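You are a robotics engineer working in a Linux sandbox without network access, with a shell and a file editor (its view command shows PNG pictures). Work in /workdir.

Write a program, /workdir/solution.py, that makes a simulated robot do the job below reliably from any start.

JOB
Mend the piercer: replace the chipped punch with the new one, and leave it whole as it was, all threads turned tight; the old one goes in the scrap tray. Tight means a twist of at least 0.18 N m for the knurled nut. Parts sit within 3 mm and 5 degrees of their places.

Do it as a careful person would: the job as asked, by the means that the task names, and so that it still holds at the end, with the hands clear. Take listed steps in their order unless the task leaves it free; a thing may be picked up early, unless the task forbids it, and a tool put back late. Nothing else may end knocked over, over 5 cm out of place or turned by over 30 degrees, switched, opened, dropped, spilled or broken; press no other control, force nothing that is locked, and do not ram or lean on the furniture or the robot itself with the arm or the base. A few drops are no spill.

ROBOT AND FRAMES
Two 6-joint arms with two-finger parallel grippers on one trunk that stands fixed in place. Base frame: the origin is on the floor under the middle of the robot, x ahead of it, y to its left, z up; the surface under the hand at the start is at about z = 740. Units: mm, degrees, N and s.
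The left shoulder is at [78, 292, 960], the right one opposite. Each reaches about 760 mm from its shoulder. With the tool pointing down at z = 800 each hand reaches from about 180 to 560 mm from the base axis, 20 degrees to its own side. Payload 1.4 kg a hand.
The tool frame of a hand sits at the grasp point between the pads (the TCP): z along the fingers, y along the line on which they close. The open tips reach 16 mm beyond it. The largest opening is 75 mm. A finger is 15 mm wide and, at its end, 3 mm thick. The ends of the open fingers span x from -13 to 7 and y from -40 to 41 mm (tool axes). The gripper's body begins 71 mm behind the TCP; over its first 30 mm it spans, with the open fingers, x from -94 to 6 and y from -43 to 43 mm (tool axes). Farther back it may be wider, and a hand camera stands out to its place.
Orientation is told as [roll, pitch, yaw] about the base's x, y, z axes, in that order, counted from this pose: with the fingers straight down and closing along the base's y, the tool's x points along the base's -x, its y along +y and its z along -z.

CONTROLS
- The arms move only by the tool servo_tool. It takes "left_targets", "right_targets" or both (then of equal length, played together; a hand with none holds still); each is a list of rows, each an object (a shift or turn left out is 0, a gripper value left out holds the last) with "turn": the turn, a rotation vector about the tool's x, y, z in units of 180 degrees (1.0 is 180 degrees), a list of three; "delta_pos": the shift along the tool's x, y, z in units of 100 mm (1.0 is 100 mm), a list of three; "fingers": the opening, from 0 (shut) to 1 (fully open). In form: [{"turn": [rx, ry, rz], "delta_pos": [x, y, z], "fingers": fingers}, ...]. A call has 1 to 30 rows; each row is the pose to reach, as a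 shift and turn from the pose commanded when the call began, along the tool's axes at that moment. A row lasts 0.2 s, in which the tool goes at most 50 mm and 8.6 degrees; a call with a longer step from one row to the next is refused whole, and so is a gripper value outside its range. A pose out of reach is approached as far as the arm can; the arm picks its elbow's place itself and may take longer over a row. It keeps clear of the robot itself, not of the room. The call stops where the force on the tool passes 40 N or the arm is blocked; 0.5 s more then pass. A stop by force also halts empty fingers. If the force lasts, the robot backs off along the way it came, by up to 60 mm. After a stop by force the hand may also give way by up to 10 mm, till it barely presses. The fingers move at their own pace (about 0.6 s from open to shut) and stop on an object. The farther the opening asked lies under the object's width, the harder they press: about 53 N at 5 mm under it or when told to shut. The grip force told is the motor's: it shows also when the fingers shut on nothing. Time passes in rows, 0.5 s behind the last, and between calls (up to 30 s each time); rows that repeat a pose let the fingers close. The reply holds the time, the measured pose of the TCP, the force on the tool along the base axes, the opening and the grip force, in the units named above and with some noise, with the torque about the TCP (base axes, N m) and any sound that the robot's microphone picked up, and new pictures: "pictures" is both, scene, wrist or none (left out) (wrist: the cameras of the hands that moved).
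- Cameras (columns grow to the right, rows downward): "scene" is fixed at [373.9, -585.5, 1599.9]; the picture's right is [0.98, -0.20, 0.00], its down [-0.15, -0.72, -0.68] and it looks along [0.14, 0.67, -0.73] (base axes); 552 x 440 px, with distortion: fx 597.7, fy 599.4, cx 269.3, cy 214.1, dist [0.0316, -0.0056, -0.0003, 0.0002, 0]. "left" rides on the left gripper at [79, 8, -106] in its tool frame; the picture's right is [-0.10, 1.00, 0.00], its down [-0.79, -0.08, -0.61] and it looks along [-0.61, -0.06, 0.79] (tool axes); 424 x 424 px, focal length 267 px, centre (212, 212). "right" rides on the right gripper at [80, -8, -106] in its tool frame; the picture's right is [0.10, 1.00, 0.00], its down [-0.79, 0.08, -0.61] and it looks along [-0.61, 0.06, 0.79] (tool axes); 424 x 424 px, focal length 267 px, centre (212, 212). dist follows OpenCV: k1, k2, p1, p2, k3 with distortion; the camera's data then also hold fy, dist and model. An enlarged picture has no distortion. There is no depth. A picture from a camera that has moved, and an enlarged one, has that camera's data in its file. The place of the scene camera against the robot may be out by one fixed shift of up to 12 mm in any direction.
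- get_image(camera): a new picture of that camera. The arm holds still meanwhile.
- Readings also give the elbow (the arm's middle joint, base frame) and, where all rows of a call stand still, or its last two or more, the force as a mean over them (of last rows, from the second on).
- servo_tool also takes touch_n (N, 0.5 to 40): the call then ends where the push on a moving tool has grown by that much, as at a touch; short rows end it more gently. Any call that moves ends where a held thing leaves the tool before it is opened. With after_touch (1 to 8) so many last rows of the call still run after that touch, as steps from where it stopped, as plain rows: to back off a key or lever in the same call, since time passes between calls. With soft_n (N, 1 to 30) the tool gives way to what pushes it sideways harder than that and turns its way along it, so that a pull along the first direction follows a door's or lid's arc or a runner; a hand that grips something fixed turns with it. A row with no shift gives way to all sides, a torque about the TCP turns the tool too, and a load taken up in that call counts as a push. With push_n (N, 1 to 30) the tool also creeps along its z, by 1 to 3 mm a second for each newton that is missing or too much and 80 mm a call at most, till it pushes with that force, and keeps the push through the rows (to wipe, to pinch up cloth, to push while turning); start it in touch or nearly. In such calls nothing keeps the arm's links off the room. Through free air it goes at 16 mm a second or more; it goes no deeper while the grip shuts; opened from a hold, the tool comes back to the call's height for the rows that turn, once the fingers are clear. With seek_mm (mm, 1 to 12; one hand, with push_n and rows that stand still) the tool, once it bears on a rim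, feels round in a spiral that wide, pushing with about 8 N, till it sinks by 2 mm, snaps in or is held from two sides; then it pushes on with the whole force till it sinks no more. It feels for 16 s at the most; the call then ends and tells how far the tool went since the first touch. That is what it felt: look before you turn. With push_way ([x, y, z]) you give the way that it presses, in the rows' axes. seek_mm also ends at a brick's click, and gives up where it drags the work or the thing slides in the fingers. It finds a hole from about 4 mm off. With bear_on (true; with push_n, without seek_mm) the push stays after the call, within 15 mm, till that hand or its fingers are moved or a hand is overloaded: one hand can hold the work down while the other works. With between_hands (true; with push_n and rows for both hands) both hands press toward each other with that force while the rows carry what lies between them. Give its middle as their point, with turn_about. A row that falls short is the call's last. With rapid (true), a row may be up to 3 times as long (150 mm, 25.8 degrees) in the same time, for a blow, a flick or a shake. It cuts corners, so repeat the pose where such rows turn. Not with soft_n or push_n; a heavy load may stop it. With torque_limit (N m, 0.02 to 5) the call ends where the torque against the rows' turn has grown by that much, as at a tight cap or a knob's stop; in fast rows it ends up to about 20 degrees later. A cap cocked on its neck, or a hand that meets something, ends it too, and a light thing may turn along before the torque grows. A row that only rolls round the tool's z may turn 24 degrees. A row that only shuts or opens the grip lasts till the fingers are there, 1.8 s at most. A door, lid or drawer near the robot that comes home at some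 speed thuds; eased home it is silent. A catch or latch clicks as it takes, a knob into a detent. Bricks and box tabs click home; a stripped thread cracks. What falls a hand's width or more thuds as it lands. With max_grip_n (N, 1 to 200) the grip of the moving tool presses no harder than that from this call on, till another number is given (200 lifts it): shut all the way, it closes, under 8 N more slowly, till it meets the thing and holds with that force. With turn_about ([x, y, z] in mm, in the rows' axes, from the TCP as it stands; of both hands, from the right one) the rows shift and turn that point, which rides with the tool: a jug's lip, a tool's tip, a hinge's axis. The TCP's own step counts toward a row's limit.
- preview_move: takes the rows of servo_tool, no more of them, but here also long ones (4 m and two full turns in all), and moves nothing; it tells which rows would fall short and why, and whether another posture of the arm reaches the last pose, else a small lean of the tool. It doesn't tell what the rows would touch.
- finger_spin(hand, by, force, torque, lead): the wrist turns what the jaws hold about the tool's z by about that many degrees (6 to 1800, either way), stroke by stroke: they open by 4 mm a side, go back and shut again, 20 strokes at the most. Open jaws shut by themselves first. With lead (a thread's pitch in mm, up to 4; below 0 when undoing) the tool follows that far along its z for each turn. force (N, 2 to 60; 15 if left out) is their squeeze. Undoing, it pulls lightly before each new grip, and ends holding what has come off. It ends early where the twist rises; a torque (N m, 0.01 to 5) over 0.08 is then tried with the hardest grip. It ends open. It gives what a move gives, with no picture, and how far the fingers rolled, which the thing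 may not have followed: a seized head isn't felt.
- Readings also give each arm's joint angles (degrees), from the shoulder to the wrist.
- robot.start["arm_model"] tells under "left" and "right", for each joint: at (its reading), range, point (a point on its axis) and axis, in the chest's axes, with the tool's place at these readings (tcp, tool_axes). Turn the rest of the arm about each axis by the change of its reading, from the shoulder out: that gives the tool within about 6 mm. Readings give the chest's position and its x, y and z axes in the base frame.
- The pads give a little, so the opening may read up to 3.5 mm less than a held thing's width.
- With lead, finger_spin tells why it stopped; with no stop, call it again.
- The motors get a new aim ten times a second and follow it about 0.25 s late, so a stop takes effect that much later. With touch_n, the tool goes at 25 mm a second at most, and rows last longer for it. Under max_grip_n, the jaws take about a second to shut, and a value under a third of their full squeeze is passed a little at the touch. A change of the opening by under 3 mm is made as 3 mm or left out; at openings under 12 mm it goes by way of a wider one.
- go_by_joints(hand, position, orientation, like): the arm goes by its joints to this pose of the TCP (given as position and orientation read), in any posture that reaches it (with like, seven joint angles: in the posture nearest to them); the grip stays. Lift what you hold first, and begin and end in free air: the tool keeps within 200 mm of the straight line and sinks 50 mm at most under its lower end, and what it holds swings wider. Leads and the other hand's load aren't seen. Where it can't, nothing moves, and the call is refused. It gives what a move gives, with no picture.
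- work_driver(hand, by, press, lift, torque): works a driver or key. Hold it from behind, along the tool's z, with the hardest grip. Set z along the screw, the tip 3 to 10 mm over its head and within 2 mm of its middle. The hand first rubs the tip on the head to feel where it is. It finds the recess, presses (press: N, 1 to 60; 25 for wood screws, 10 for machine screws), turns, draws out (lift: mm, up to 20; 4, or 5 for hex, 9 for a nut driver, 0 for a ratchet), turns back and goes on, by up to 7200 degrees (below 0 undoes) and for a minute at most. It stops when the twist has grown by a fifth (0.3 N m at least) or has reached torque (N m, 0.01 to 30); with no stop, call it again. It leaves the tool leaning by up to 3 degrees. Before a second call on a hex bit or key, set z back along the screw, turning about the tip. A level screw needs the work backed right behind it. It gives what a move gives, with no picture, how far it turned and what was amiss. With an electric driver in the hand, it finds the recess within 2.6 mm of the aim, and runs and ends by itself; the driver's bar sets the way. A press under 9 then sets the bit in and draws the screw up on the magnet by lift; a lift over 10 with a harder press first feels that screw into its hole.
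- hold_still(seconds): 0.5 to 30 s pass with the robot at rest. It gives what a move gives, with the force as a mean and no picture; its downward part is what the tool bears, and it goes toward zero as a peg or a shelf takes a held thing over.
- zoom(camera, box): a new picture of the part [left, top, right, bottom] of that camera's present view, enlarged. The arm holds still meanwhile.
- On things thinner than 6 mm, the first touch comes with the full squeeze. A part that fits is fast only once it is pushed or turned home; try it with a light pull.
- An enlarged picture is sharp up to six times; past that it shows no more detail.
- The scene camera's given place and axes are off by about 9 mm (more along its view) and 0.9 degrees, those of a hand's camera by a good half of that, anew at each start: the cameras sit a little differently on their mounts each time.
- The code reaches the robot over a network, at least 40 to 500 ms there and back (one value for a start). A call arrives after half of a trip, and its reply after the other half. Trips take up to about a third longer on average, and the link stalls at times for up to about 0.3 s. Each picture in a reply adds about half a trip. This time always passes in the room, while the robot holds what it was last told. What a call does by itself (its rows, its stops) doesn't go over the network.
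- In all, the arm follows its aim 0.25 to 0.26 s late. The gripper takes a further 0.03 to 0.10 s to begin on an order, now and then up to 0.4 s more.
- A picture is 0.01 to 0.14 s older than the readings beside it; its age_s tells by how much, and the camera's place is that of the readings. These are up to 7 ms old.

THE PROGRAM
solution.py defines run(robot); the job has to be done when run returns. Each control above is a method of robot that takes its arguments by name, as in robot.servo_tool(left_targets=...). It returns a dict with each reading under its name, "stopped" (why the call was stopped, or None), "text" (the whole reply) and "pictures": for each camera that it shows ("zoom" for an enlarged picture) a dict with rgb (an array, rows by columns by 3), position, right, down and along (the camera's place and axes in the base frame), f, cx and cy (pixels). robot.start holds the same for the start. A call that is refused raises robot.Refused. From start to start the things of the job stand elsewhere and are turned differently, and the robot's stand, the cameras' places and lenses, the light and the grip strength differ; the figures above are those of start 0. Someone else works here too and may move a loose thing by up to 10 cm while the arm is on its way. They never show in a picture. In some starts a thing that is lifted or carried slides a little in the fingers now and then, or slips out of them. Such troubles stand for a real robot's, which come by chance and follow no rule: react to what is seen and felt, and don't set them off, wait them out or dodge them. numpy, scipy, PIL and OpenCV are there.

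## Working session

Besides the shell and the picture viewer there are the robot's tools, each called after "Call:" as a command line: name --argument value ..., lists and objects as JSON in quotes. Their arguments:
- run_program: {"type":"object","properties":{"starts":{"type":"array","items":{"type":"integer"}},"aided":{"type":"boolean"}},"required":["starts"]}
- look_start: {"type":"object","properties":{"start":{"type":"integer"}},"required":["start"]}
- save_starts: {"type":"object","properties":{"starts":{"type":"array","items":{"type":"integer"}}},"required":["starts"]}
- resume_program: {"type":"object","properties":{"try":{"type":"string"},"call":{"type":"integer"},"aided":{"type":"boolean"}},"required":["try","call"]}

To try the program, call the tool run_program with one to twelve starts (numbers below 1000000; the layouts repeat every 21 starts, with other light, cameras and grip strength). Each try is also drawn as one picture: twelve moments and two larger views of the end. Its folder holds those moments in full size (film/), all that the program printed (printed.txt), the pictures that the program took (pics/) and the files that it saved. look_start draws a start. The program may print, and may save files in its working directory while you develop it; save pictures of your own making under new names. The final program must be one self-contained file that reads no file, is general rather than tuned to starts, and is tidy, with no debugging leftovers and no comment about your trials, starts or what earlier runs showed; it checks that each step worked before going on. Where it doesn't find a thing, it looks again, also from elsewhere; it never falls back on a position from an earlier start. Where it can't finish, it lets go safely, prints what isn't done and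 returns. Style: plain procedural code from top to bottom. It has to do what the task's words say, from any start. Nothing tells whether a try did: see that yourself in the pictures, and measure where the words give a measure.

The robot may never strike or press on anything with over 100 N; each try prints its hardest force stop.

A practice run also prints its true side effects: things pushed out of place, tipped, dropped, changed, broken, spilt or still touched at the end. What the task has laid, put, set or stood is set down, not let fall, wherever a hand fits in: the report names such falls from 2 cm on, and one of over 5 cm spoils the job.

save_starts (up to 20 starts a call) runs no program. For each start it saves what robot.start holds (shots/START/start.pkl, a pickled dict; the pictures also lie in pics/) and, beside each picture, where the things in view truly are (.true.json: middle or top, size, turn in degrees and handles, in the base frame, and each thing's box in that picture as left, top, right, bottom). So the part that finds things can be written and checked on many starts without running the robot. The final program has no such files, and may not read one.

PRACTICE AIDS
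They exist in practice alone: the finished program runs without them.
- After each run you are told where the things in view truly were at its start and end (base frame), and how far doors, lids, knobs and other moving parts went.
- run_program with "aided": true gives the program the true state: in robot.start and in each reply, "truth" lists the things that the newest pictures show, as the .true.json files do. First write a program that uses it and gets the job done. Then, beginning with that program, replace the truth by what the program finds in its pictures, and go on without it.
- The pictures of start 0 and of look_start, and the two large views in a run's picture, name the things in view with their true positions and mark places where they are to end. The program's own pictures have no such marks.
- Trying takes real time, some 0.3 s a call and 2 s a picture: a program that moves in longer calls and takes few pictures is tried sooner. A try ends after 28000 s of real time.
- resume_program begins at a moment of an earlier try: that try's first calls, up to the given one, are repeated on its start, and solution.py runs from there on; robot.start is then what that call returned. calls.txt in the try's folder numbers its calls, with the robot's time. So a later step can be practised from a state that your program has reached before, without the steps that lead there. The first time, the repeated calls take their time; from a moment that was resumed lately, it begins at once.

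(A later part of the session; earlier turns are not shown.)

```bash
cd /workdir && cat src/40_arm.py src/50_look.py
```

```text
# ---------------------------------------------------------------- the arms

JOINTS = [0, 1, 3, 4, 5, 6]
STIFFNESS = np.array([80e3, 80e3, 80e3, 10e3, 10e3, 10e3])
RUN_UP = np.radians([1.4, 0, 0, 0, 3.2, 2.0])


def read_pose(hand):
    reading = now['reading']
    axes = Rotation.from_euler('xyz', reading[hand + '_orientation'], degrees=True).as_matrix() @ FINGERS_DOWN
    return frame(reading[hand + '_position'], axes)


def opening(hand):
    return now['reading'][hand + '_gripper_width']


def set_up_arm(hand, start):
    model, chest = start['arm_model'][hand], np.array(start['chest position'])
    now[hand] = dict(
        name=hand, at=np.radians(model['at'])[JOINTS], limits=np.radians(model['range'])[JOINTS],
        points=np.array(model['point'])[JOINTS] + chest, axes=unit(np.array(model['axis'])[JOINTS]),
        tool=frame(model['tcp'] + chest, turn(turn_vector(np.transpose(model['tool_axes'])))),
        errors=np.zeros(6), play=np.zeros(6), way=np.zeros(6), aim=read_pose(hand), agreed=False, held=None,
        sag=np.radians([0, -0.25, 0, 0, 0, 0]), drag=np.radians([0.27, 1.1, 0.35, 0.5, 0.5, 0.42]))
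    now[hand]['limits'][2, 0] = np.radians(23)


def forward(hand, joints):
    """The tool's pose in the base frame at these joint angles, and its change with each of them."""
    arm, moved = now[hand], np.eye(4)
    points, axes = np.empty((6, 3)), np.empty((6, 3))
    for k, (point, axis) in enumerate(zip(arm['points'], arm['axes'])):
        points[k], axes[k] = carry(moved, point), moved[:3, :3] @ axis
        swing = turn(axis * (joints[k] - arm['at'][k]))
        moved = moved @ frame(point - swing @ point, swing)
    pose = moved @ arm['tool']
    return pose, np.vstack([np.cross(axes, pose[:3, 3] - points).T, axes.T])


def backward(hand, pose, joints, limits=(-np.inf, np.inf)):
    """The joint angles nearest to those given that put the tool at a pose of the base frame, and what is missed."""
    weights = np.array([1, 1, 1, 100, 100, 100])
    for _ in range(40):
        reached, slopes = forward(hand, joints)
        missed, slopes = outer_gap(reached, pose) * weights, slopes * weights[:, None]
        pull = slopes.T @ missed
        slopes = slopes * ~((joints <= limits[0]) & (pull < 0) | (joints >= limits[1]) & (pull > 0))
        step = np.linalg.solve(slopes.T @ slopes + 20 * np.eye(6), slopes.T @ missed)
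        joints = np.clip(joints + step * 0.35 / max(0.35, np.abs(step).max()), *limits)
        if np.abs(step).max() < 2e-5:
            break
    return joints, np.abs(missed).max()


def read_joints(hand):
    return backward(hand, read_pose(hand), np.radians(now['reading'][hand + '_joint angles'])[JOINTS])[0]


def pose_at(hand, joints):
    """Where the tool truly is at these readings, going by what the hand's camera has seen of the holder."""
    arm = now[hand]
    return inverse(arm['bench']) @ forward(hand, joints + arm['errors'] + arm['play'])[0]


def tool_pose(hand):
    return pose_at(hand, read_joints(hand))


def joints_for(hand, pose, near):
    """The joint readings at which the tool truly has this pose, or comes nearest to it, and what is missed."""
    arm = now[hand]
    off = arm['errors'] + arm['play']
    joints, missed = backward(hand, arm['bench'] @ pose, near + off, arm['limits'].T + off + np.radians([[3], [-3]]))
    return joints - off, missed


def learn_arm(hand, seen, doubt):
    """Takes in a sighting of the tool's true pose, with its covariance along the bench's axes.

    It refines the joints' lasting errors and the bench's place before this arm; the rest is put down to play.
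    """
    arm, joints = now[hand], read_joints(hand)
    bench_axes = np.kron(np.eye(2), arm['bench'][:3, :3])
    looseness = np.diag(np.radians([0.25, 0.25, 0.35, 0.35, 0.25, 0.25]) ** 2)
    doubt = bench_axes @ doubt @ bench_axes.T
    pose, slopes = forward(hand, joints + arm['errors'])
    by_bench = np.zeros((6, 4))
    by_bench[:3, :3], by_bench[:, 3] = np.eye(3), np.r_[np.cross(UP, pose[:3, 3] - arm['bench'][:3, 3]), UP]
    by_all, noise = np.c_[slopes, -by_bench], slopes @ looseness @ slopes.T + doubt
    gain = arm['doubt'] @ by_all.T @ np.linalg.inv(by_all @ arm['doubt'] @ by_all.T + noise + spread(0.5, 0.5, 0.5, 0.2, 0.2, 0.2))
    change = gain @ outer_gap(pose, arm['bench'] @ seen)
    arm['doubt'] = arm['doubt'] - gain @ by_all @ arm['doubt']
    arm['errors'] = arm['errors'] + change[:6]
    arm['bench'] = nudge(frame(change[6:9]) @ arm['bench'], np.r_[0, 0, 0, UP * change[9]])
    pose, slopes = forward(hand, joints + arm['errors'])
    arm['play'] = looseness @ slopes.T @ np.linalg.solve(noise, outer_gap(pose, arm['bench'] @ seen))


def between(start, end, stride, angle):
    """Even steps from start to end, of at most stride mm and angle degrees."""
    step = gap(start, end)
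    count = int(np.ceil(max(1, np.linalg.norm(step[:3]) / stride, np.degrees(np.linalg.norm(step[3:])) / angle)))
    return [nudge(start, step * k / count) for k in range(1, count + 1)]


def aim_for(hand, joints, way=0):
    """The aim at which the joints come to these readings, against their sag, their load and the drag of going that way."""
    arm = now[hand]
    load = forward(hand, joints)[1][2] * arm['held']['weight'] / STIFFNESS if arm['held'] else 0
    return forward(hand, joints + arm['sag'] + load + way * arm['drag'])[0]


def agree_aim(hand):
    """Rows count from the robot's last aim, so this sets that aim to the one that is kept here. Needs free air."""
    arm = now[hand]
    angles = Rotation.from_matrix(arm['aim'][:3, :3] @ FINGERS_DOWN).as_euler('xyz', degrees=True)
    before = read_pose(hand)
    now['reading'] = now['robot'].go_by_joints(hand=hand, position=arm['aim'][:3, 3].tolist(), orientation=angles.tolist(),
                                               like=list(now['reading'][hand + '_joint angles']))
    dbg2('agree', outer_gap(before, read_pose(hand))[:3], outer_gap(arm['aim'], read_pose(hand))[:3])
    arm.update(way=np.zeros(6), agreed=True)


def send(hand, aims, width=None, **options):
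    """Plays aims, poses of the base frame, one a row; says whether they were played as given."""
    arm = now[hand]
    aims = [pose for start, end in zip([arm['aim']] + aims, aims) for pose in between(start, end, 48, 8.4)]
    fingers = {} if width is None else {'fingers': float(np.clip(width / 75, 0, 1))}
    for first in range(0, len(aims), 30):
        part = aims[first:first + 30]
        steps = [gap(arm['aim'], pose) for pose in part]
        rows = [{'delta_pos': (step[:3] / 100).tolist(), 'turn': (step[3:] / np.pi).tolist(), **fingers} for step in steps]
        now['reading'] = now['robot'].servo_tool(**{hand + '_targets': rows}, **options)
        arm['aim'] = part[-1]
        if now['reading']['stopped'] or 'out of reach' in now['reading']['text']:
            arm.update(aim=read_pose(hand), way=np.zeros(6), agreed=False)
            return False
    return True


def follow(hand, poses, width=None, trust=0.3):
    """Leads the tool through true poses, one a row.

    What a joint falls short at the end is learnt with that trust; it is 0 for a move that may touch something.
    """
    arm = now[hand]
    joints = turning = read_joints(hand)
    aims, way, run = [], arm['way'], np.zeros(6)
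    for pose in poses:
        joints = joints_for(hand, pose, joints)[0]
        step = (joints - turning) * (np.abs(joints - turning) > np.radians(0.15))
        run = np.where(step * way < 0, 0, run) + np.abs(step)
        way, turning = np.where(step, np.sign(step), way), turning + step
        aims.append(aim_for(hand, joints, way))
    arm['way'] = way
    if send(hand, aims + aims[-1:], width) and trust:
        short = np.clip(joints - read_joints(hand), -0.02, 0.02) * (run > np.radians(0.8))
        arm['sag'] = np.clip(arm['sag'] + trust * short, -0.03, 0.03)
        arm['drag'] = np.clip(arm['drag'] + 0.1 * short * way, 0.002, 0.03)
        dbg2('short', np.degrees(joints - read_joints(hand)), way * (run > np.radians(0.8)), 'sag', np.degrees(arm['sag']), 'drag', np.degrees(arm['drag']), 'q3 %.0f' % np.degrees(joints[2]))


def sink(hand, pose, end=0, clear=8, trust=0.5):
    """Comes straight down from well above a pose, to end mm over it. With friction, that repeats better than a short move.

    The joints that have no part in the descent run up from one side, and are at rest from clear mm over the pose on.
    """
    joints, path = read_joints(hand), []
    for z in np.arange(clear + 28, end - 1, -4):
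        joints = joints_for(hand, raised(pose, z), joints)[0]
        path.append(pose_at(hand, joints - RUN_UP * np.clip((z - clear) / 16, 0, 1)))
    start = tool_pose(hand)
    free = raised(start, max(0.0, pose[2, 3] + clear - start[2, 3]))
    follow(hand, between(start, free, 8, 7) + between(free, path[0], 12, 5) + path, trust=trust)


def relax(hand):
    """Aims at where the tool is, so that it presses on nothing."""
    now[hand]['way'] = np.zeros(6)
    send(hand, [aim_for(hand, read_joints(hand))])


def move(hand, *poses, stride=30.0, **options):
    """Goes through true poses in straight lines, and eases off toward the last."""
    stops = [tool_pose(hand), *poses]
    path = [pose for start, end in zip(stops, stops[1:]) for pose in between(start, end, stride, 7)]
    ease = gap(path[-1], ([stops[0]] + path)[-2])
    if np.linalg.norm(ease[:3]) > 6 or np.linalg.norm(ease[3:]) > np.radians(3):
        path[-1:] = [nudge(path[-1], ease * share) for share in (0.5, 0.25, 0.08, 0)]
    follow(hand, path, **options)


def set_fingers(hand, width, **options):
    send(hand, [now[hand]['aim']], width, **options)


def hand_pose(point, yaw, tilt):
    """The tool pose that has the middle of the fingertips at a point, facing yaw and leaning forward by tilt."""
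    axes = turn(UP * np.radians(yaw)) @ turn((0, -np.radians(tilt), 0)) @ FINGERS_DOWN
    return frame(np.asarray(point, float) - axes @ (0, 0, 16), axes)


def heading(hand, point):
    """The yaw that faces from the hand's shoulder to a point."""
    arm = now[hand]
    x, y, _ = np.asarray(point, float) - carry(inverse(arm['bench']), arm['points'][0])
    return np.degrees(np.arctan2(y, x))


def posture(hand, pose):
    """The degrees of room that the tightest joint has at a pose (below 0 if out of reach), and the elbow's bend."""
    arm = now[hand]
    side = np.sign(arm['axes'][0][2])
    facing = heading(hand, pose[:3, 3])
    near = np.radians([side * facing, 50, 65, 50, 90, side * ((facing - yaw_of(pose) + 180) % 360 - 180)])
    joints, missed = joints_for(hand, pose, near)
    room = np.degrees(np.minimum(joints - arm['limits'][:, 0], arm['limits'][:, 1] - joints)) - 3
    return -missed if missed > 0.5 else room.min(), np.degrees(joints[2])


# ---------------------------------------------------------------- looking

def camera_in_tool(hand, picture):
    """The camera's given pose in the tool frame, from a picture that came with the present reading."""
    axes = turn(turn_vector(np.c_[picture['right'], picture['down'], picture['along']]))
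    return inverse(read_pose(hand)) @ frame(picture['position'], axes)


def take_picture(hand, points=None):
    """A picture of the hand's camera; with points of the tool frame, enlarged to show just them."""
    arm, robot = now[hand], now['robot']
    now['reading'] = robot.hold_still(seconds=0.5)
    if points is None:
        return robot.get_image(camera=hand)['pictures'][hand]
    pixels = project(arm['lens'], carry(inverse(arm['camera']), points))
    size = np.array(arm['lens']['rgb'].shape[1::-1])
    half = np.clip(np.ptp(pixels, axis=0).max() / 2, size.min() / 4, size.min() / 2)
    middle = np.clip((pixels.min(0) + pixels.max(0)) / 2, half, size - half)
    return robot.zoom(camera=hand, box=[int(edge) for edge in np.r_[middle - half, middle + half]])['pictures']['zoom']


def find_fingertips(hand):
    """Finds how the camera truly sits on the hand, from the open fingertips in its picture."""
    arm = now[hand]
    picture = take_picture(hand, [(x, y, z) for x, z in ((20, 25), (-40, -10)) for y in (-56, 56)])
    tips, given = [(finger_tips(opening(hand)), np.eye(4))], inverse(arm['camera'])
    fits = [fit(picture, tips, frame((0, 0, depth)) @ given, [], firm(6, 6, 6, 0.03, 0.03, 0.03), 12) for depth in (-10, 0, 10)]
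    best = max(fits, key=lambda found: found['score'])
    if best['score'] > 0.55:
        arm['camera'] = inverse(best['pose'])
    return best['score'] > 0.55


def things_at(places, leave_out=None):
    return [(thing['solids'], thing['pose']) for thing in now['things'].values() if thing['place'] in places and thing is not leave_out]


def standing(leave_out=None):
    """All that is known to stand on the bench, as (solids, pose)."""
    return [(HOLDER, np.eye(4))] + things_at(('holder', 'board'), leave_out)


def edge_points(things):
    return np.vstack([carry(pose, outline(solids, np.array([-400.0, 0, 200]))[:, :3]) for solids, pose in things])


def in_front(hand, leave_out=None):
    """The gripper and what it holds, in the camera's frame."""
    tool, held = inverse(now[hand]['camera']), now[hand]['held']
    return [(gripper(opening(hand)), tool)] + ([(held['solids'], tool @ held['grip'])] if held and held is not leave_out else [])


def bench_in_camera(hand):
    return inverse(tool_pose(hand) @ now[hand]['camera'])


def sight_holder(hand, picture, doubt):
    """Corrects the hand's pose by the holder as a picture shows it; doubt is how far off the pose may be."""
    firmness, view = firm(2 * doubt, 2 * doubt, 2 * doubt, doubt / 4, doubt / 4, doubt / 4), bench_in_camera(hand)
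    group, others = [(HOLDER, np.eye(4))] + things_at(['holder']), in_front(hand) + placed(things_at(['board']), view)
    found = fit(picture, group, view, others, firmness, 1.5 * doubt, 2 if doubt < 10 else 5)
    if found['score'] < 0.5 or found['count'] < 120:
        return False
    seen = inverse(now[hand]['camera'] @ found['pose'])
    lever = np.eye(6)
    lever[:3, 3:] = np.cross(np.eye(3), seen[:3, 3]).T
    learn_arm(hand, seen, lever @ np.linalg.inv(found['information'] + firmness) @ lever.T)
    now[hand]['seen from'] = read_pose(hand)
    return True


def look(hand):
    """Takes a picture, and corrects the hand's pose if it shows the holder."""
    arm, picture = now[hand], take_picture(hand)
    since = gap(arm['seen from'], read_pose(hand))
    doubt = min(20, 4 + 0.07 * np.linalg.norm(since[:3]) + 6 * np.linalg.norm(since[3:]))
    arm['sighted'] = sight_holder(hand, picture, doubt) or doubt < 14 and sight_holder(hand, picture, 20)
    return picture


def sight(hand, picture, thing, guess, firmness, reach=0.0):
    """The pose of a thing near a guess, as a picture shows it, and the score of that."""
    view = bench_in_camera(hand)
    others = in_front(hand, thing) + placed(standing(thing), view)
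    found = fit(picture, [(thing['solids'], np.eye(4))], view @ guess, others, firmness, reach)
    return inverse(view) @ found['pose'], found['score'] * min(1, found['count'] / 40)


def sight_grip(hand):
    """Finds how the held thing sits in the fingers, and says whether it was seen there."""
    thing = now[hand]['held']
    middle, axes = edge_points([(thing['solids'], thing['grip'])]), np.kron(np.eye(2), thing['grip'][:3, :3])
    picture = take_picture(hand, np.vstack([middle - 6, middle + 6]))
    pose, score = sight(hand, picture, thing, tool_pose(hand) @ thing['grip'], axes.T @ firm(5, 2, 5, 1, 4, 1) @ axes, 6)
    if score > SEEN:
        dbg2('grip', score, gap(thing['grip'], inverse(tool_pose(hand)) @ pose))
        thing['grip'] = inverse(tool_pose(hand)) @ pose
    return score > SEEN


def likeness(picture, colour):
    """How much each pixel's hue is like that of a colour, from 0 to 1."""
    shares = smooth(picture, 0.8) + 6
    shares = shares / shares.sum(2, keepdims=True) - np.divide(colour, sum(colour))
    return np.exp(-0.5 * (shares ** 2).sum(2) / 0.07 ** 2).astype(np.float32)


def mean_at(picture, image, points):
    return (sample(image, project(picture, points))[..., 0] * in_picture(picture, points)).mean(1)


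def search_holder(hand, picture):
    """Searches a wide view for the holder's yellow rim round its grey top, and puts the bench frame there."""
    arm = now[hand]
    base = inverse(arm['bench'] @ tool_pose(hand) @ arm['camera'])
    rim = [(x, y, 8) for x in (-39, 39) for y in range(-100, 101, 10)] + [(x, y, 8) for x in range(-30, 31, 10) for y in (-103, 103)]
    top = [(x, y, 25) for x in (-18, 18) for y in range(-70, 71, 14)]
    yellow = cv2.GaussianBlur(cv2.dilate(likeness(picture, PAINT), np.ones((7, 7))), (0, 0), 2)
    grey = cv2.GaussianBlur(likeness(picture, STEEL), (0, 0), 2)
    spots = np.array([(x, y, arm['bench'][2, 3]) for x in range(380, 680, 5) for y in range(-300, 300, 5)], float)
    tries = []
    for yaw in range(-45, 46, 3):
        score = np.prod([mean_at(picture, image, carry(base, spots[:, None] + carry(upright(0, 0, 0, yaw), points)))
                         for image, points in ((yellow, rim), (grey, top))], 0)
        tries.append((score.max(), yaw, spots[score.argmax()]))
    _, yaw, spot = max(tries, key=lambda tried: tried[0])
    arm['bench'] = upright(*spot, yaw)
    return sight_holder(hand, picture, 16)


def search(hand, picture, thing):
    """Searches a wide view for a loose thing, first by its colour and then by its edges; says whether it is there."""
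    view, size = bench_in_camera(hand), picture['rgb'].shape[1::-1]
    pixels = np.stack(np.meshgrid(*[np.arange(1.5, length, 4) for length in size]), -1)
    known = cast(in_front(hand) + placed(standing(thing), view), rays_through(picture, pixels.reshape(-1, 2)))[2] >= 0
    known = cv2.resize(cv2.dilate(known.reshape(pixels.shape[:2]).astype(np.float32), np.ones((3, 3))), size)
    points = edge_points([(thing['solids'], np.eye(4))])
    points = 0.75 * points[::len(points) // 30] + 0.25 * points.mean(0)
    match = likeness(picture, thing['solids'][0]['colour']) ** 2
    match = (cv2.GaussianBlur(match, (0, 0), 1.5) - cv2.GaussianBlur(match, (0, 0), 0.5 * np.ptp(points, axis=0).max())) * (1 - known)
    spots = np.array([(x, y, 0) for x in range(-165, 126, 5) for y in range(-275, 276, 5)], float)
    scores = np.array([mean_at(picture, match, carry(view, spots[:, None] + carry(stance, points))) for stance in thing['stances']])
    found = []
    while len(found) < 4 and scores.max() > 0.08:
        stance, spot = np.unravel_index(scores.argmax(), scores.shape)
        scores[:, np.linalg.norm(spots - spots[spot], axis=1) < 25] = 0
        found.append(sight(hand, picture, thing, frame(spots[spot]) @ thing['stances'][stance], firm(10, 10, 2, 0.5, 0.5, 10), 8))
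    pose, score = max(found, key=lambda tried: tried[1], default=(None, 0))
    dbg('search', thing['name'], score, None if pose is None else pose[:3, 3])
    if score > FOUND:
        thing.update(place='board', pose=pose)
    return score > FOUND
```

```bash
cd /workdir && cat src/60_reach.py src/70_handle.py
```

```text
# ---------------------------------------------------------------- getting about

class Stuck(Exception):
    pass


def side_of(hand):
    return 1 if hand == 'left' else -1


def tips(pose):
    return carry(pose, (0, 0, 16))


def level(pose):
    return upright(*pose[:3, 3], yaw_of(pose))


def aloft(hand, pose):
    """The pose, raised till the fingers and their load pass over everything."""
    held = now[hand]['held']
    lowest = min(tips(pose)[2], edge_points([(held['solids'], pose @ held['grip'])])[:, 2].min() if held else np.inf)
    return raised(pose, max(0.0, PUNCH_TOP + 19 - lowest))


def rise(hand):
    """Lifts the hand straight up till it is clear of everything."""
    goal = aloft(hand, tool_pose(hand))
    for _ in range(3):
        if goal[2, 3] - tool_pose(hand)[2, 3] > 7:
            move(hand, goal, stride=8)
            dbg2('rose', outer_gap(goal, tool_pose(hand)))
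    if not now[hand]['agreed'] and not now[hand]['held']:
        agree_aim(hand)


def park(hand):
    if not now[hand]['parked']:
        rise(hand)
        move(hand, hand_pose((-190, 330 * side_of(hand), 200), -10 * side_of(hand), 5), stride=40)
    now[hand]['parked'] = True


def travel(hand, pose, width=None):
    """Brings the hand to a place above a pose, with the other hand out of the way."""
    park(HANDS[hand == 'left'])
    now[hand]['parked'] = False
    rise(hand)
    move(hand, aloft(hand, pose), width=width)


def view_pose(hand, x, y):
    """A pose from which the hand's camera sees the board round a spot, past the fingers."""
    facing = heading(hand, (x, y, 0))
    for tilt in range(10, 41, 5):
        slant, pose = np.radians(tilt + 18), hand_pose((0, 0, 0), facing, tilt)
        eye = carry(upright(x, y, 0, facing), (-320 * np.sin(slant), 0, 320 * np.cos(slant)))
        pose = frame(eye - (pose @ now[hand]['camera'])[:3, 3]) @ pose
        if posture(hand, pose)[0] > 10:
            break
    return pose


def clearance(pose, width, points):
    """How near the gripper and its camera come to points."""
    points = carry(inverse(pose), points[points[:, 2] > tips(pose)[2] - 3])
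    return min((points @ solid['planes'][:, :3].T + solid['planes'][:, 3]).max(1).min(initial=99)
               for solid in gripper(width) + [HAND_CAMERA])


def ease(hand, pose, width, points, lift=88):
    """How easily the hand takes a pose and rises from it: 1 is with room to spare for joints and fingers, below 0 not at all.

    A stretched arm is hard to place, so it counts for less.
    """
    room, elbow = posture(hand, pose)
    return min(room / 10, np.interp(elbow, (25, 42, 75), (0, 0.6, 1)), 0.6 + posture(hand, raised(pose, lift))[0] / 15,
               (clearance(pose, width, points) - 1) / 6)


def easiest(hand, thing, pose, grip):
    """How easily a hand holds a thing at a pose, and that pose turned the best way that the thing's roundness allows."""
    points, facing = edge_points(standing(thing)), heading(hand, pose[:3, 3])
    points = points[points[:, 2] > pose[2, 3] + 2]
    turns = [pose @ upright(0, 0, 0, yaw) for yaw in thing['turns']]
    aside = [abs((yaw_of(turned @ inverse(grip)) - facing + 180) % 360 - 180) for turned in turns]
    best, chosen = -99.0, pose
    for k in np.argsort(aside):
        if aside[k] < 115 and best < 1 - aside[k] / 400:
            value = ease(hand, turns[k] @ inverse(grip), thing['width'] + SPARE, points) - aside[k] / 400
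            best, chosen = (value, turns[k]) if value > best else (best, chosen)
    return best, chosen


def grip_of(thing, tilt, across=0):
    """The pose of a thing in the tool frame, when the hand takes it leaning by tilt."""
    return inverse(hand_pose((0, 0, thing['depth'] + 6 * np.sin(np.radians(tilt))), across, tilt))


def plan_move(thing, target):
    """The best way to take a thing to a target: its ease, the hand, the grip, and the thing's pose as that grip meets it."""
    best = (-999.0, None, None, None)
    for tilt in range(10, 41, 5):
        for hand in HANDS:
            for across in thing['sides']:
                grip = grip_of(thing, tilt, across)
                here, start = easiest(hand, thing, thing['pose'], grip)
                if here - tilt / 100 > best[0]:
                    value = min(here, easiest(hand, thing, target, grip)[0]) - tilt / 100
                    best = (value, hand, grip, start) if value > best[0] else best
    return best


def free_spot(thing, y):
    """An upright pose for a thing on the near strip of the board, close to y and well clear of all else."""
    others, own = cKDTree(edge_points(standing(thing))[:, :2]), edge_points([(thing['solids'], np.eye(4))])[::3, :2]
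    spots = [(a, b) for a in range(-135, -70, 10) for b in range(-240, 241, 10) if abs(b) + own[:, 1].max() < 260]
    return upright(*min(spots, key=lambda spot: np.hypot(spot[0] + 105, spot[1] - y) - 20 * min(35, others.query(own + spot)[0].min())))


# ---------------------------------------------------------------- finding things

def survey(hand):
    """Finds the hand's camera on the hand and the holder on the bench, from one place after another."""
    arm = now[hand]
    for x, y in ((10, 40), (40, 140), (0, -80), (-50, 60)):
        travel(hand, view_pose(hand, x, y * side_of(hand)), 75)
        arm['calibrated'] = arm['calibrated'] or find_fingertips(hand)
        if arm['calibrated'] and search_holder(hand, take_picture(hand)):
            return
    raise Stuck('the %s hand does not see the punch holder' % hand)


def in_view(hand, picture, thing):
    """Whether a picture would show most of a thing, if it stood where it was last seen."""
    view = bench_in_camera(hand)
    points = carry(view, edge_points([(thing['solids'], thing['pose'])])[::5])
    hidden = cast(in_front(hand), rays_through(picture, project(picture, points)))[2] >= 0
    return (in_picture(picture, points) & ~hidden).mean() > 0.8


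def confirm(hand, picture, thing, reach):
    """Whether a picture shows a thing about where it should be; if so, its pose is corrected."""
    guess, loose, high, turning = level(thing['pose']), 8, 2, 8
    if thing['place'] == 'holder':
        guess[:2, 3], loose, high, turning = thing['seat'][:2, 3], thing['play'], 5, 1
        reach *= not now[hand]['sighted']
    firmness = firm(loose, loose, high, 0.5, 0.5, 0.1 if len(thing['turns']) > 1 else turning)
    pose, score = sight(hand, picture, thing, guess, firmness, reach)
    dbg2('confirm', thing['name'], round(score, 2), pose[:3, 3])
    if score > SEEN:
        thing['pose'] = pose
    return score > SEEN


def on_its_seat(hand, picture, thing):
    """Whether a picture shows a missing part on the holder, where it belongs."""
    if not thing['near seat'] or thing['place'] or not now[hand]['sighted']:
        return False
    turning = 0.1 if len(thing['turns']) > 1 else 1
    pose, score = max((sight(hand, picture, thing, raised(thing['seat'], height), firm(thing['play'], thing['play'], 2, 0.5, 0.5, turning))
                       for height in thing['heights']), key=lambda tried: tried[1])
    dbg('on seat?', thing['name'], round(score, 2), pose[:3, 3])
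    if score > FOUND:
        thing.update(place='holder', pose=pose)
    return score > FOUND


def review(hand, picture):
    """Searches a picture for the loose things that are missing, or are no longer where they were."""
    for thing in now['things'].values():
        moved = thing['place'] == 'board' and in_view(hand, picture, thing) and not confirm(hand, picture, thing, 12)
        if (moved or not thing['place']) and not on_its_seat(hand, picture, thing):
            search(hand, picture, thing)


def locate(thing):
    """Looks for a thing whose place is not known, from one place after another, and first where it is most likely."""
    spots = [(x, y) for x in (45, -80) for y in (-190, -70, 70, 190)]
    for x, y in sorted(spots, key=lambda spot: np.linalg.norm(thing['pose'][:2, 3] - spot)):
        if thing['place']:
            break
        hand = min(HANDS, key=lambda hand: abs(heading(hand, (x, y, 0))) + 360 * bool(now[hand]['held']))
        travel(hand, view_pose(hand, x, y), 75)
        review(hand, look(hand))
    if not thing['place']:
        raise Stuck('the %s is not to be found' % thing['name'])


# ---------------------------------------------------------------- taking and putting

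def holding(hand):
    """Whether the fingers still have their thing; if not, its place is no longer known."""
    thing = now[hand]['held']
    if thing and opening(hand) < thing['width'] - 5:
        dbg('LOST', thing['name'])
        thing.update(place=None, pose=level(tool_pose(hand) @ thing['grip']))
        now[hand]['held'] = None
    return bool(now[hand]['held'])


def shut_on(hand, thing):
    """Shuts the fingers on a thing that stands between them, and says whether they have it."""
    set_fingers(hand, 0, max_grip_n=200)
    if not -4 < opening(hand) - thing['width'] < 2:
        set_fingers(hand, thing['width'] + SPARE)
        return False
    thing['grip'] = inverse(tool_pose(hand)) @ level(thing['pose'])
    thing['grip'][1, 3] = 0
    thing['place'], now[hand]['held'] = 'hand', thing
    return True


def let_go(hand, place):
    thing, now[hand]['held'] = now[hand]['held'], None
    thing.update(place=place, pose=level(tool_pose(hand) @ thing['grip']))
    relax(hand)
    set_fingers(hand, thing['width'] + SPARE)


def close_in(hand, thing, grip, near):
    """Corrects the place of the open fingers till they are that near to a grip; says whether the thing is there."""
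    for _ in range(7):
        if not confirm(hand, look(hand), thing, 6):
            return False
        goal = level(thing['pose']) @ inverse(grip)
        off = outer_gap(goal, tool_pose(hand))
        dbg2('close in', off[:3], np.degrees(off[3:]))
        if np.hypot(*off[:2]) < 1.3 * near and abs(off[2]) < near:
            break
        sink(hand, goal, clear=thing['height'] - thing['depth'])
    return True


def reach_for(hand, thing, grip):
    """Brings the open fingers round a thing, looking on the way; says whether the thing is there."""
    travel(hand, level(thing['pose']) @ inverse(grip), thing['width'] + SPARE)
    if not confirm(hand, look(hand), thing, 14):
        return False
    move(hand, raised(level(thing['pose']) @ inverse(grip), thing['height'] - thing['depth'] + 14), stride=8)
    return close_in(hand, thing, grip, 2.0)


def load_off(hand, target):
    """How far the held thing is from a target."""
    return outer_gap(target, tool_pose(hand) @ now[hand]['held']['grip'])[:3]


def lower(hand, target, beyond):
    """Lowers the held thing straight down onto a target, aiming somewhat beyond it."""
    goal = target @ inverse(now[hand]['held']['grip'])
    follow(hand, [raised(goal, z) for z in np.arange(-beyond, max(0.0, load_off(hand, target)[2]), 3)[::-1]], trust=0)


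def sight_load(hand):
    look(hand)
    return sight_grip(hand)


def fit_in(hand, thing, target):
    """Brings the held thing over its place on the holder and fits it there; says whether it is down.

    Strokes that stop over the rim show how far the arm is off, and the next is aimed against that. One that goes on
    and is held up, bears lightly; after that the aim is varied, too. The plate hides the holder, so it looks from beside it.
    """
    rim = raised(target, thing['rim'] - target[2, 3])
    hides, shift, end, misses = thing['solids'] is PLATE, np.zeros(3), 4, 0
    for stroke in range(18):
        if hides and (stroke == 0 or misses and end < 0):
            sink(hand, frame(shift - (50, 0, 0)) @ rim @ inverse(thing['grip']), 4, trust=0.5 * (stroke == 0))
            sight_load(hand)
        vary = frame(min(2.0, 0.5 * misses) * np.array([np.cos(2.4 * misses), np.sin(2.4 * misses), 0]) * (misses > 1))
        sink(hand, frame(shift) @ vary @ rim @ inverse(thing['grip']), end, trust=0)
        if not holding(hand):
            return False
        lag = load_off(hand, vary @ raised(rim, end))
        if not hides:
            sight_load(hand)
        off = load_off(hand, rim)
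        dbg('stroke', thing['name'], end, 'lag', lag, 'off', off, 'F', now['reading'][hand + '_force'])
        if end < 0 and off[2] < -4:
            for beyond in (8, 20):
                lower(hand, frame(shift) @ target, beyond)
                dbg('home', load_off(hand, target), now['reading'][hand + '_force'])
                if not holding(hand):
                    return False
                if load_off(hand, target)[2] < 2.5:
                    return True
        else:
            shift -= np.clip(lag, -6, 6) * (1, 1, end > 0) * (0.5 if stroke else 0.9)
        misses += end < 0
        end = -12 if np.hypot(*off[:2]) < 3.5 and abs(off[2]) < 9 else 4
    return False


def set_down(hand, thing, target):
    """Lowers the held thing till the board or the tray bears it; says whether it does."""
    move(hand, raised(target, 14) @ inverse(thing['grip']), stride=8)
    for beyond in (10, 20):
        if not holding(hand):
            return False
        lower(hand, target, beyond)
        dbg('set down', load_off(hand, target), now['reading'][hand + '_force'])
        if load_off(hand, target)[2] > 5 - beyond:
            return True
    return False


def on_the_holder(thing):
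    return thing['seat']


def on_the_strip(thing):
    return free_spot(thing, thing['aside'])


def in_the_tray(thing):
    locate(now['things']['tray'])
    return upright(*now['things']['tray']['pose'][:2, 3], 4)


def put(hand, thing, destination):
    """Takes the held thing to its destination and lets go of it there; says whether it is there."""
    target = easiest(hand, thing, destination(thing), thing['grip'])[1]
    travel(hand, target @ inverse(thing['grip']))
    if not holding(hand):
        return False
    picture = look(hand)
    sight_grip(hand)
    on_holder = destination is on_the_holder
    thing['near seat'] = thing['near seat'] or on_holder
    if not on_holder:
        review(hand, picture)
        if np.linalg.norm(destination(thing)[:2, 3] - target[:2, 3]) > 15:
            return False
    if not (fit_in if on_holder else set_down)(hand, thing, target):
        return False
    let_go(hand, 'holder' if on_holder else 'board')
    thing['near seat'] = on_holder
    rise(hand)
    if not confirm(hand, look(hand), thing, 8) or abs(thing['pose'][2, 3] - target[2, 3]) > 4:
        thing['place'] = None
    dbg('put', thing['name'], thing['place'], thing['pose'][:3, 3])
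    return bool(thing['place'])
```

```bash
cd /workdir && cat src/80_nuts.py src/90_run.py; cat dev/harness.py dev/base.py dev/full.py dev/mk.sh dev/lib.py dev/ev.sh dev/pv.py dev/sub.py
```

```text
# ---------------------------------------------------------------- the nuts

def on_stud(nut, yaw, height=0.0):
    return upright(*nut['seat'][:2, 3], nut['pose'][2, 3] + height, yaw)


def plan_strokes(nut):
    """The hand and the ends of its swing for turning a nut on its stud; the nut gets the grip for that."""
    points, best = edge_points(standing(nut)), (-np.inf,)
    points = points[points[:, 2] > PLATE_TOP + 2]
    for hand in HANDS:
        for tilt in range(5, 41, 5):
            yaws = heading(hand, nut['seat'][:3, 3]) + np.arange(-90, 91, 10)
            eases = [ease(hand, on_stud(nut, yaw) @ inverse(grip_of(nut, tilt)), nut['width'] + SPARE, points, 40) for yaw in yaws]
            for low, high in zip(*np.triu_indices(len(yaws), 3)):
                least = min(eases[low:high + 1])
                best = max(best, (min(1.5 * least, 0.3 + 0.7 * least) * (high - low + 3) - tilt / 8, hand, tilt, yaws[low], yaws[high]))
    _, hand, tilt, low, high = best
    nut['grip'] = grip_of(nut, tilt)
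    dbg('strokes', hand, tilt, round(low), round(high), [round(posture(hand, on_stud(nut, y) @ inverse(nut['grip']))[1]) for y in (low, high)])
    return hand, low, high


def swing(hand, nut, start, end, height=0.0):
    """Turns the hand, and the nut in it, from one yaw to another."""
    yaws = np.linspace(start, end, 1 + int(np.ceil(abs(end - start) / 7.5)))[1:]
    follow(hand, [on_stud(nut, yaw, height) @ inverse(nut['grip']) for yaw in yaws], trust=0)


def swing_back(hand, nut, start, end):
    """Opens the fingers and turns them round the nut for a new grip; says whether the nut is seen between them."""
    set_fingers(hand, nut['width'] + SPARE)
    yaws = np.linspace(start, end, 1 + int(np.ceil(abs(end - start) / 7.5)))[1:]
    path = [on_stud(nut, yaw, min(16, 3 * k)) for k, yaw in enumerate(yaws)] + [on_stud(nut, end, z) for z in (16, 12, 8, 4, 0)]
    follow(hand, [pose @ inverse(nut['grip']) for pose in path], trust=0.4)
    nut['pose'] = on_stud(nut, end)
    return close_in(hand, nut, nut['grip'], 3.0)


def twist(hand):
    """The torque with which the hand turns clockwise about its fingers."""
    return -np.dot(now['reading'][hand + '_wrist_torque'], read_pose(hand)[:3, 2])


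def unscrew(nut):
    """Turns a nut off its thread and lifts it on the stud; gives the hand that holds it, or None if it was lost from sight."""
    hand, low, high = plan_strokes(nut)
    nut['pose'] = on_stud(nut, low)
    there = reach_for(hand, nut, nut['grip'])
    for k in range(60):
        if not there:
            return None
        set_fingers(hand, 0, max_grip_n=200 if nut['pose'][2, 3] < PLATE_TOP + 1 else 40)
        swing(hand, nut, low, high)
        if nut['pose'][2, 3] > THREAD_TOP - 2:
            pose, start = on_stud(nut, high), tool_pose(hand)
            move(hand, raised(pose, 15) @ inverse(nut['grip']), stride=3, trust=0)
            dbg2('pulled', k, nut['pose'][2, 3], tool_pose(hand)[2, 3] - start[2, 3], opening(hand))
            if tool_pose(hand)[2, 3] - start[2, 3] > 7 and opening(hand) > nut['width'] - 4:
                dbg('off after', k, nut['pose'][2, 3])
                nut['pose'] = tool_pose(hand) @ inverse(start) @ pose
                return hand if shut_on(hand, nut) else None
        there = swing_back(hand, nut, high, low)
    raise Stuck('the %s does not come off' % nut['name'])


def tighten(hand, nut, start, end):
    """Turns a nut on in small steps with the hardest grip; says whether the twist has shown it to be tight."""
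    set_fingers(hand, 0, max_grip_n=200)
    twists = [twist(hand)]
    for yaw in np.arange(start, end + 3, -4):
        swing(hand, nut, yaw, yaw - 4)
        twists.append(twist(hand))
        nut['pose'] = on_stud(nut, yaw - 4)
        if twists[-1] > 0.45 or np.sum(np.array(twists) > 0.32) >= 3:
            dbg('tight', nut['pose'][2, 3], np.array(twists))
            return True
    dbg('not tight', nut['pose'][2, 3], np.array(twists))
    return False


def screw_on(nut):
    """Runs a nut down its stud and tightens it; says whether it is tight, and not lost from sight."""
    hand, low, high = plan_strokes(nut)
    nut['pose'] = on_stud(nut, high)
    there, heights, hard = reach_for(hand, nut, nut['grip']), [np.inf, np.inf], False
    for k in range(60):
        if not there:
            return False
        heights.append(nut['pose'][2, 3])
        stalled = heights[-1] > heights[-3] - 0.3
        if heights[-1] < PLATE_TOP + 2 and (hard or stalled):
            if tighten(hand, nut, high, low):
                relax(hand)
                set_fingers(hand, nut['width'] + SPARE)
                dbg('heights', np.array(heights[2:]))
                return True
        else:
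            set_fingers(hand, 0, max_grip_n=40 if stalled else 25)
            swing(hand, nut, high, low, -8 if stalled else -2)
            hard = twist(hand) > 0.14
            dbg2('twist', twist(hand))
        there = swing_back(hand, nut, low, high)
    raise Stuck('the %s does not go tight' % nut['name'])


# ---------------------------------------------------------------- the job

def take(thing, destination):
    """Takes hold of a thing and gives the hand that has it, or None if it was missed.

    If no hand reaches both ends with ease, the thing is bound for the board's near strip first.
    """
    locate(thing)
    thing['bound for'] = destination
    if thing['solids'] is NUT and thing['place'] == 'holder':
        return unscrew(thing)
    value, hand, grip, start = plan_move(thing, destination(thing))
    if value < 0.12 and thing['pose'][0, 3] > -70:
        thing['bound for'] = on_the_strip
        value, hand, grip, start = plan_move(thing, on_the_strip(thing))
    dbg('plan', thing['name'], thing['bound for'].__name__, round(value, 2), hand, 'tilt', round(lean_of(grip @ frame(axes=FINGERS_DOWN))), 'yaw', round(yaw_of(start @ inverse(grip))))
    thing['pose'] = start
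    return hand if reach_for(hand, thing, grip) and shut_on(hand, thing) else None


def bring(thing, destination):
    """Brings a thing to a destination, and begins anew wherever it is missed or lost."""
    for _ in range(10):
        hand = next((hand for hand in HANDS if now[hand]['held'] is thing), None) or take(thing, destination)
        if not hand:
            dbg('MISSED', thing['name'])
            thing['place'] = None
        elif put(hand, thing, thing['bound for']) and thing['bound for'] is destination:
            return
    raise Stuck('the %s could not be brought to its place' % thing['name'])


def fasten(nut):
    for _ in range(4):
        if nut['place'] != 'holder':
            bring(nut, on_the_holder)
        if screw_on(nut):
            return
        nut['place'] = None
        locate(nut)
    raise Stuck('the %s could not be screwed on' % nut['name'])


def add_thing(name, solids, place, pose, **traits):
    height = edge_points([(solids, np.eye(4))])[:, 2].max()
    now['things'][name] = {'name': name, 'solids': solids, 'place': place, 'pose': pose, 'height': height, 'sides': [0],
                           'turns': range(0, 360, 15), 'stances': [np.eye(4)], 'heights': [0], 'near seat': place == 'holder', **traits}


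def flat(span, step):
    return [upright(0, 0, 0, yaw) for yaw in np.arange(-span / 2, span / 2, step)]


def get_ready(robot):
    now.update(robot=robot, reading=robot.start, things={})
    pocket = upright(0, 0, POCKET_FLOOR)
    add_thing('tray', TRAY, None, upright(30, 200), turns=[0], stances=flat(180, 12))
    add_thing('stand', STAND, None, upright(30, -200), turns=[0], stances=flat(90, 15))
    add_thing('new punch', NEW_PUNCH, None, upright(30, -200), width=17.6, depth=22, weight=1.1, seat=pocket, play=1, rim=BLOCK_TOP, aside=-150)
    add_thing('chipped punch', OLD_PUNCH, 'holder', pocket, width=17.6, depth=22, weight=1.1, seat=pocket, play=1, aside=150)
    add_thing('plate', PLATE, 'holder', upright(0, 0, BLOCK_TOP), width=44, depth=1.5, weight=5.3, seat=upright(0, 0, BLOCK_TOP), play=1, rim=PUNCH_TOP,
              aside=0, sides=[-90, 90], turns=[0], stances=flat(180, 5))
    for side, y in zip(('right', 'left'), STUDS):
        add_thing(side + ' nut', NUT, 'holder', upright(0, y, PLATE_TOP), width=26, depth=4.0, weight=0.4, seat=upright(0, y, THREAD_TOP), play=0.2, rim=STUD_TOP,
                  aside=1.85 * y, heights=[0, -3, -6])
    for hand in HANDS:
        set_up_arm(hand, robot.start)
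        lens = robot.start['pictures'][hand]
        now[hand].update(lens=lens, camera=camera_in_tool(hand, lens), calibrated=False, sighted=False, parked=False, bench=upright(500, 0, 752),
                         doubt=np.diag(np.r_[np.radians([1.5, 3, 3, 4, 2, 2]), 40, 40, 6, np.radians(10)] ** 2))
    for hand, y in zip(HANDS, (190, -190)):
        survey(hand)
        travel(hand, view_pose(hand, 30, y))
        review(hand, look(hand))
    locate(now['things']['tray'])
    locate(now['things']['new punch'])


def mend():
    things = now['things']
    nuts = [things['right nut'], things['left nut']]
    for nut in nuts:
        bring(nut, on_the_strip)
    bring(things['plate'], on_the_strip)
    bring(things['chipped punch'], in_the_tray)
    bring(things['new punch'], on_the_holder)
    bring(things['plate'], on_the_holder)
    for nut in nuts[::-1]:
        fasten(nut)
    for hand in HANDS:
        park(hand)

# ======== dev harness
import pickle as _pk, copy as _cp, traceback as _tb, sys as _sys, time as _time
_T0=_time.time(); _LOG=[]; _OUT=open('log.txt','w'); _N=[0]; _SNAP={}
np.set_printoptions(precision=2,suppress=True,linewidth=220)
def dbg(*a):
    print('[%d t%.0f w%.0f]'%(_N[0],now['reading']['t'] if 'reading' in now else 0,_time.time()-_T0),*a,file=_OUT,flush=True); dbg2(*a)
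_OUT2=open('all.txt','w')
def dbg2(*a): print('[%d]'%_N[0],*a,file=_OUT2,flush=True)
def snapshot(name=''): pass
class _Spy:
    def __init__(s,r): s._r=r; s.start=r.start; s.Refused=r.Refused
    def __getattr__(s,n):
        f=getattr(s._r,n)
        def g(**kw):
            r=f(**kw); _N[0]+=1
            if r.get('stopped'): dbg('STOPPED',n,r['stopped'])
            extra=[l for l in r['text'].split('\n') if l and not l.startswith(('t:','left_','right_','chest','left joints','right joints','taken','stops so far','stopped in')) and 'an f, cx' not in l]
            if extra: dbg('TEXT',str(extra)[:260])
            _LOG.append((n,{k:v for k,v in kw.items() if not k.endswith('targets')},{k:v for k,v in r.items() if k not in('pictures','text')}))
            return r
        return g
def draw(picture,things,others=(),scale=2):
    im=cv2.resize(picture['rgb'][:,:,::-1],None,fx=scale,fy=scale,interpolation=cv2.INTER_CUBIC)
    pts,_,_=visible_edges(picture,things,list(others))
    for p in (project(picture,pts)+0.5)*scale-0.5: cv2.circle(im,(int(p[0]*16),int(p[1]*16)),12,(0,255,0),-1,cv2.LINE_AA,4)
    return im
_fit=fit; _FITS=[]
def _name(group):
    for k,v in globals().items():
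        if v is group[0][0] and k.isupper(): return k
    return 'other'
def fit(picture,group,guess,others,firmness,reach=0.0,tries=2):
    f=_fit(picture,group,guess,others,firmness,reach,tries)
    g=gap(guess,f['pose']); g[3:]*=57.3
    dbg2('  fit#%d'%len(_FITS),_name(group),'sc %.2f n %d'%(f['score'],f['count']),g.round(1))
    _FITS.append(dict(call=_N[0],name=_name(group),picture=picture,group=group,guess=guess,others=others,firmness=firmness,reach=reach,tries=tries,found=f))
    return f
def _wrap(body):
    def run(robot):
        try: body(_Spy(robot))
        except Exception: _tb.print_exc(file=_OUT); print('EXC',_tb.format_exc().strip().split('\n')[-1][:150])
        _pk.dump(dict(log=_LOG,fits=_FITS,snap=_SNAP),open('log.pkl','wb')); _OUT.flush()
    return run
def restore(robot,run,call):
    now.update(_pk.load(open(f'/workdir/runs/{run}/log.pkl','rb'))['snap'][call]); now['robot']=robot; now['reading']=robot.start; _N[0]=call
    for t in now['things'].values(): t['solids']=dict(tray=TRAY,stand=STAND,plate=PLATE,nut=NUT).get(t['name'].split()[-1],NEW_PUNCH if 'new' in t['name'] else OLD_PUNCH)
def err(hand,goal):
    e=outer_gap(goal,tool_pose(hand)); e[3:]*=57.3; return e.round(1)
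def state():
    for t in now['things'].values(): dbg('  ',t['name'],t['place'],t['pose'][:3,3],'yaw %.0f lean %.1f'%(yaw_of(t['pose']),lean_of(t['pose'])))
def body(robot):
    get_ready(robot); state(); snapshot('ready')
    mend(); state(); print('DONE t=%.0f calls=%d'%(now['reading']['t'],_N[0]))
run=_wrap(body)
#!/bin/bash
# mk.sh [experiment]: builds solution.py
cd /workdir; if [ -z "$1" ]; then cat src/*.py > solution.py; else cat src/*.py dev/harness.py dev/base.py dev/$1.py > solution.py; fi; python3 -m py_compile solution.py
import sys,glob,json,pickle,os
sys.path.insert(0,'/workdir/dev')
exec(''.join(open(f).read() for f in sorted(glob.glob('/workdir/src/*.py'))))
from tile import tile
np.set_printoptions(precision=2,suppress=True,linewidth=220)
def loadpic(p):
    d=json.load(open(p[:-4]+'.json')); d['rgb']=cv2.imread(p)[:,:,::-1].copy(); return d
def loadlog(run): return pickle.load(open(f'/workdir/runs/{run}/log.pkl','rb'))
def draw(picture,things,others=(),scale=2,size=12):
    im=cv2.resize(picture['rgb'][:,:,::-1],None,fx=scale,fy=scale,interpolation=cv2.INTER_CUBIC)
    pts,_,_=visible_edges(picture,things,list(others))
    for p in (project(picture,pts)+0.5)*scale-0.5: cv2.circle(im,(int(p[0]*16),int(p[1]*16)),size,(0,255,0),-1,cv2.LINE_AA,4)
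    return im
def show(ims,cols,size=None,labels=None,name='a'):
    cv2.imwrite(f'/workdir/mine/{name}.png',tile(ims,cols,(size,size) if size else None,labels))
def all_points(things):
    return np.vstack([carry(pose,outline(s,inverse(pose)[:3,3])[:,:3]) for s,pose in things])
def bundle(items,G,free,iters=5,prior=2.0,widths=(2.5,1.5,1.0)):
    """items: dicts picture, model(G)->group, pose, others(G), firmness"""
    G=dict(G); G0=dict(G)
    for it in range(iters):
        A=np.eye(len(free))/prior**2; b=np.array([G0[k]-G[k] for k in free])/prior**2; scs=[]; cache={}
        def M(model,k):
            if (id(model),k) not in cache: cache[id(model),k]=model(G if k is None else {**G,k:G[k]+0.002})
            return cache[id(model),k]
        for item in items:
            pic=item['picture']; group=M(item['model'],None); F=item.get('firmness',firm(30,30,30,6,6,6)); oth=item.get('others',[])
            f=snap(pic,group,item['pose'],oth,item['pose'],F,widths); T=item['pose']=f['pose']; scs.append(f['score'])
            pts,nrm,con=visible_edges(pic,placed(group,T),oth); P=all_points(placed(group,T))
            idx=np.array([np.argmin(((P-p)**2).sum(1)) for p in pts])
            px=project(pic,pts); off,st=nearby_edges(smooth(pic,0.7),px,nrm,con,2.5*widths[0]+1)
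            wd=widths[0] if it<iters-2 else widths[-1]
            m=st*np.exp(-0.5*(off/wd)**2); w=m/(m.sum(1,keepdims=True)+0.15); r=(w*off).sum(1)/(w.sum(1)+1e-9); w=w.sum(1)
            bs=np.c_[nrm,-(nrm*pts[:,:2]).sum(1)/pts[:,2]]*(pic['f']/pts[:,2:])@T[:3,:3]
            Jp=np.c_[bs,np.cross(carry(inverse(T),pts),bs)]; Jg=[]
            for k in free:
                Pk=all_points(placed(M(item['model'],k),T))
                Jg.append(((project(pic,Pk[idx])-px)*nrm).sum(1)/0.002 if len(Pk)==len(P) else 0*r)
            Jg=np.array(Jg).T; s=np.sqrt(w)[:,None]; Jp=Jp*s;Jg=Jg*s;r=r*s[:,0]
            Q=np.eye(len(r))-Jp@np.linalg.solve(Jp.T@Jp+F,Jp.T)
            A+=Jg.T@Q@Jg; b+=Jg.T@Q@r
        d=np.linalg.solve(A,b)
        for k,x in zip(free,d): G[k]+=np.clip(x,-1,1)
        print(it,'%.3f'%np.mean(scs),{k:round(float(G[k]),2) for k in free})
    print('sd',dict(zip(free,np.sqrt(np.diag(np.linalg.inv(A))).round(2))))
    return G
def dbg(*a): pass
def dbg2(*a): pass
def snapshot(*a): pass
def drawq(picture,things,others=(),scale=3,crop=None):
    im=cv2.resize(picture['rgb'][:,:,::-1],None,fx=scale,fy=scale,interpolation=cv2.INTER_CUBIC)
    g=min(3,130/np.median(im)); im=np.clip(im*g,0,255).astype(np.uint8)
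    pts,n,c=visible_edges(picture,things,list(others)); px=project(picture,pts)
    off,st=nearby_edges(smooth(picture,0.7),px,n,c,3.5); m=(st*np.exp(-0.5*off**2)).max(1)
    for p,q in zip((px+0.5)*scale-0.5,m): cv2.circle(im,(int(p[0]*16),int(p[1]*16)),18,(0,255,0) if q>0.6 else (255,255,0) if q>0.3 else (0,0,255),-1,cv2.LINE_AA,4)
    if crop:
        a=np.maximum((px.min(0)-crop)*scale,0).astype(int); b=((px.max(0)+crop)*scale).astype(int); im=im[a[1]:b[1],a[0]:b[0]]
    return im
def refit(f): return fit(f['picture'],f['group'],f['guess'],f['others'],f['firmness'],f['reach'],f['tries'])
def drawf(f,g=None,scale=3,crop=10): return drawq(f['picture'],placed(f['group'],(g or f['found'])['pose']),f['others'],scale,crop)
#!/bin/bash
# ev.sh RUN [pattern]: the odd events of each start of a run
P=${2:-"MISSED|LOST|STOPPED|TEXT|not tight|Stuck|Error|None"}
for d in /workdir/runs/$1_start*; do echo "== ${d##*start}: $(tail -1 $d/printed.txt | cut -c1-100)"; grep -v "stops so far\|'stopped in\|search.*None" $d/log.txt | grep -E "$P" | sed -E 's/^\[([0-9]+) [^]]*\]/\1/; s/; the commanded.*//; s/ +/ /g' | cut -c1-150 | head -${3:-6}; done
# pv.py COLS SIZE RUN:CALL[:x,y,half] ... : the pictures nearest after these calls
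exec(open('/workdir/dev/lib.py').read())
ims=[];lab=[];C={}
for a in sys.argv[3:]:
    run,call,*c=a.split(':'); run=run.replace('_','_start')
    if run not in C: C[run]=loadlog(run)['fits']
    f=next(f for f in C[run] if f['call']>=int(call)); im=f['picture']['rgb'][:,:,::-1].astype(float)
    if c:
        x,y,h=map(int,c[0].split(',')); im=im[max(0,y-h):y+h,max(0,x-h):x+h]
    ims.append(np.clip(im*min(2.5,100/np.median(im)),0,255).astype(np.uint8)); lab.append('%s %d'%(run,f['call']))
show([cv2.resize(i,(int(sys.argv[2]),)*2,interpolation=cv2.INTER_CUBIC) for i in ims],int(sys.argv[1]),int(sys.argv[2]),lab)
def sub(p,a,b,n=1):
    p='/workdir/src/'+p if '/' not in p else p
    s=open(p).read(); assert a in s,(p,a); open(p,'w').write(s.replace(a,b) if n==0 else s.replace(a,b,n))
def cut(p,a,b,new):
    p='/workdir/src/'+p if '/' not in p else p
    s=open(p).read(); i=s.index(a); j=s.index(b,i+1) if b else len(s); open(p,'w').write(s[:i]+new+s[j:])
```

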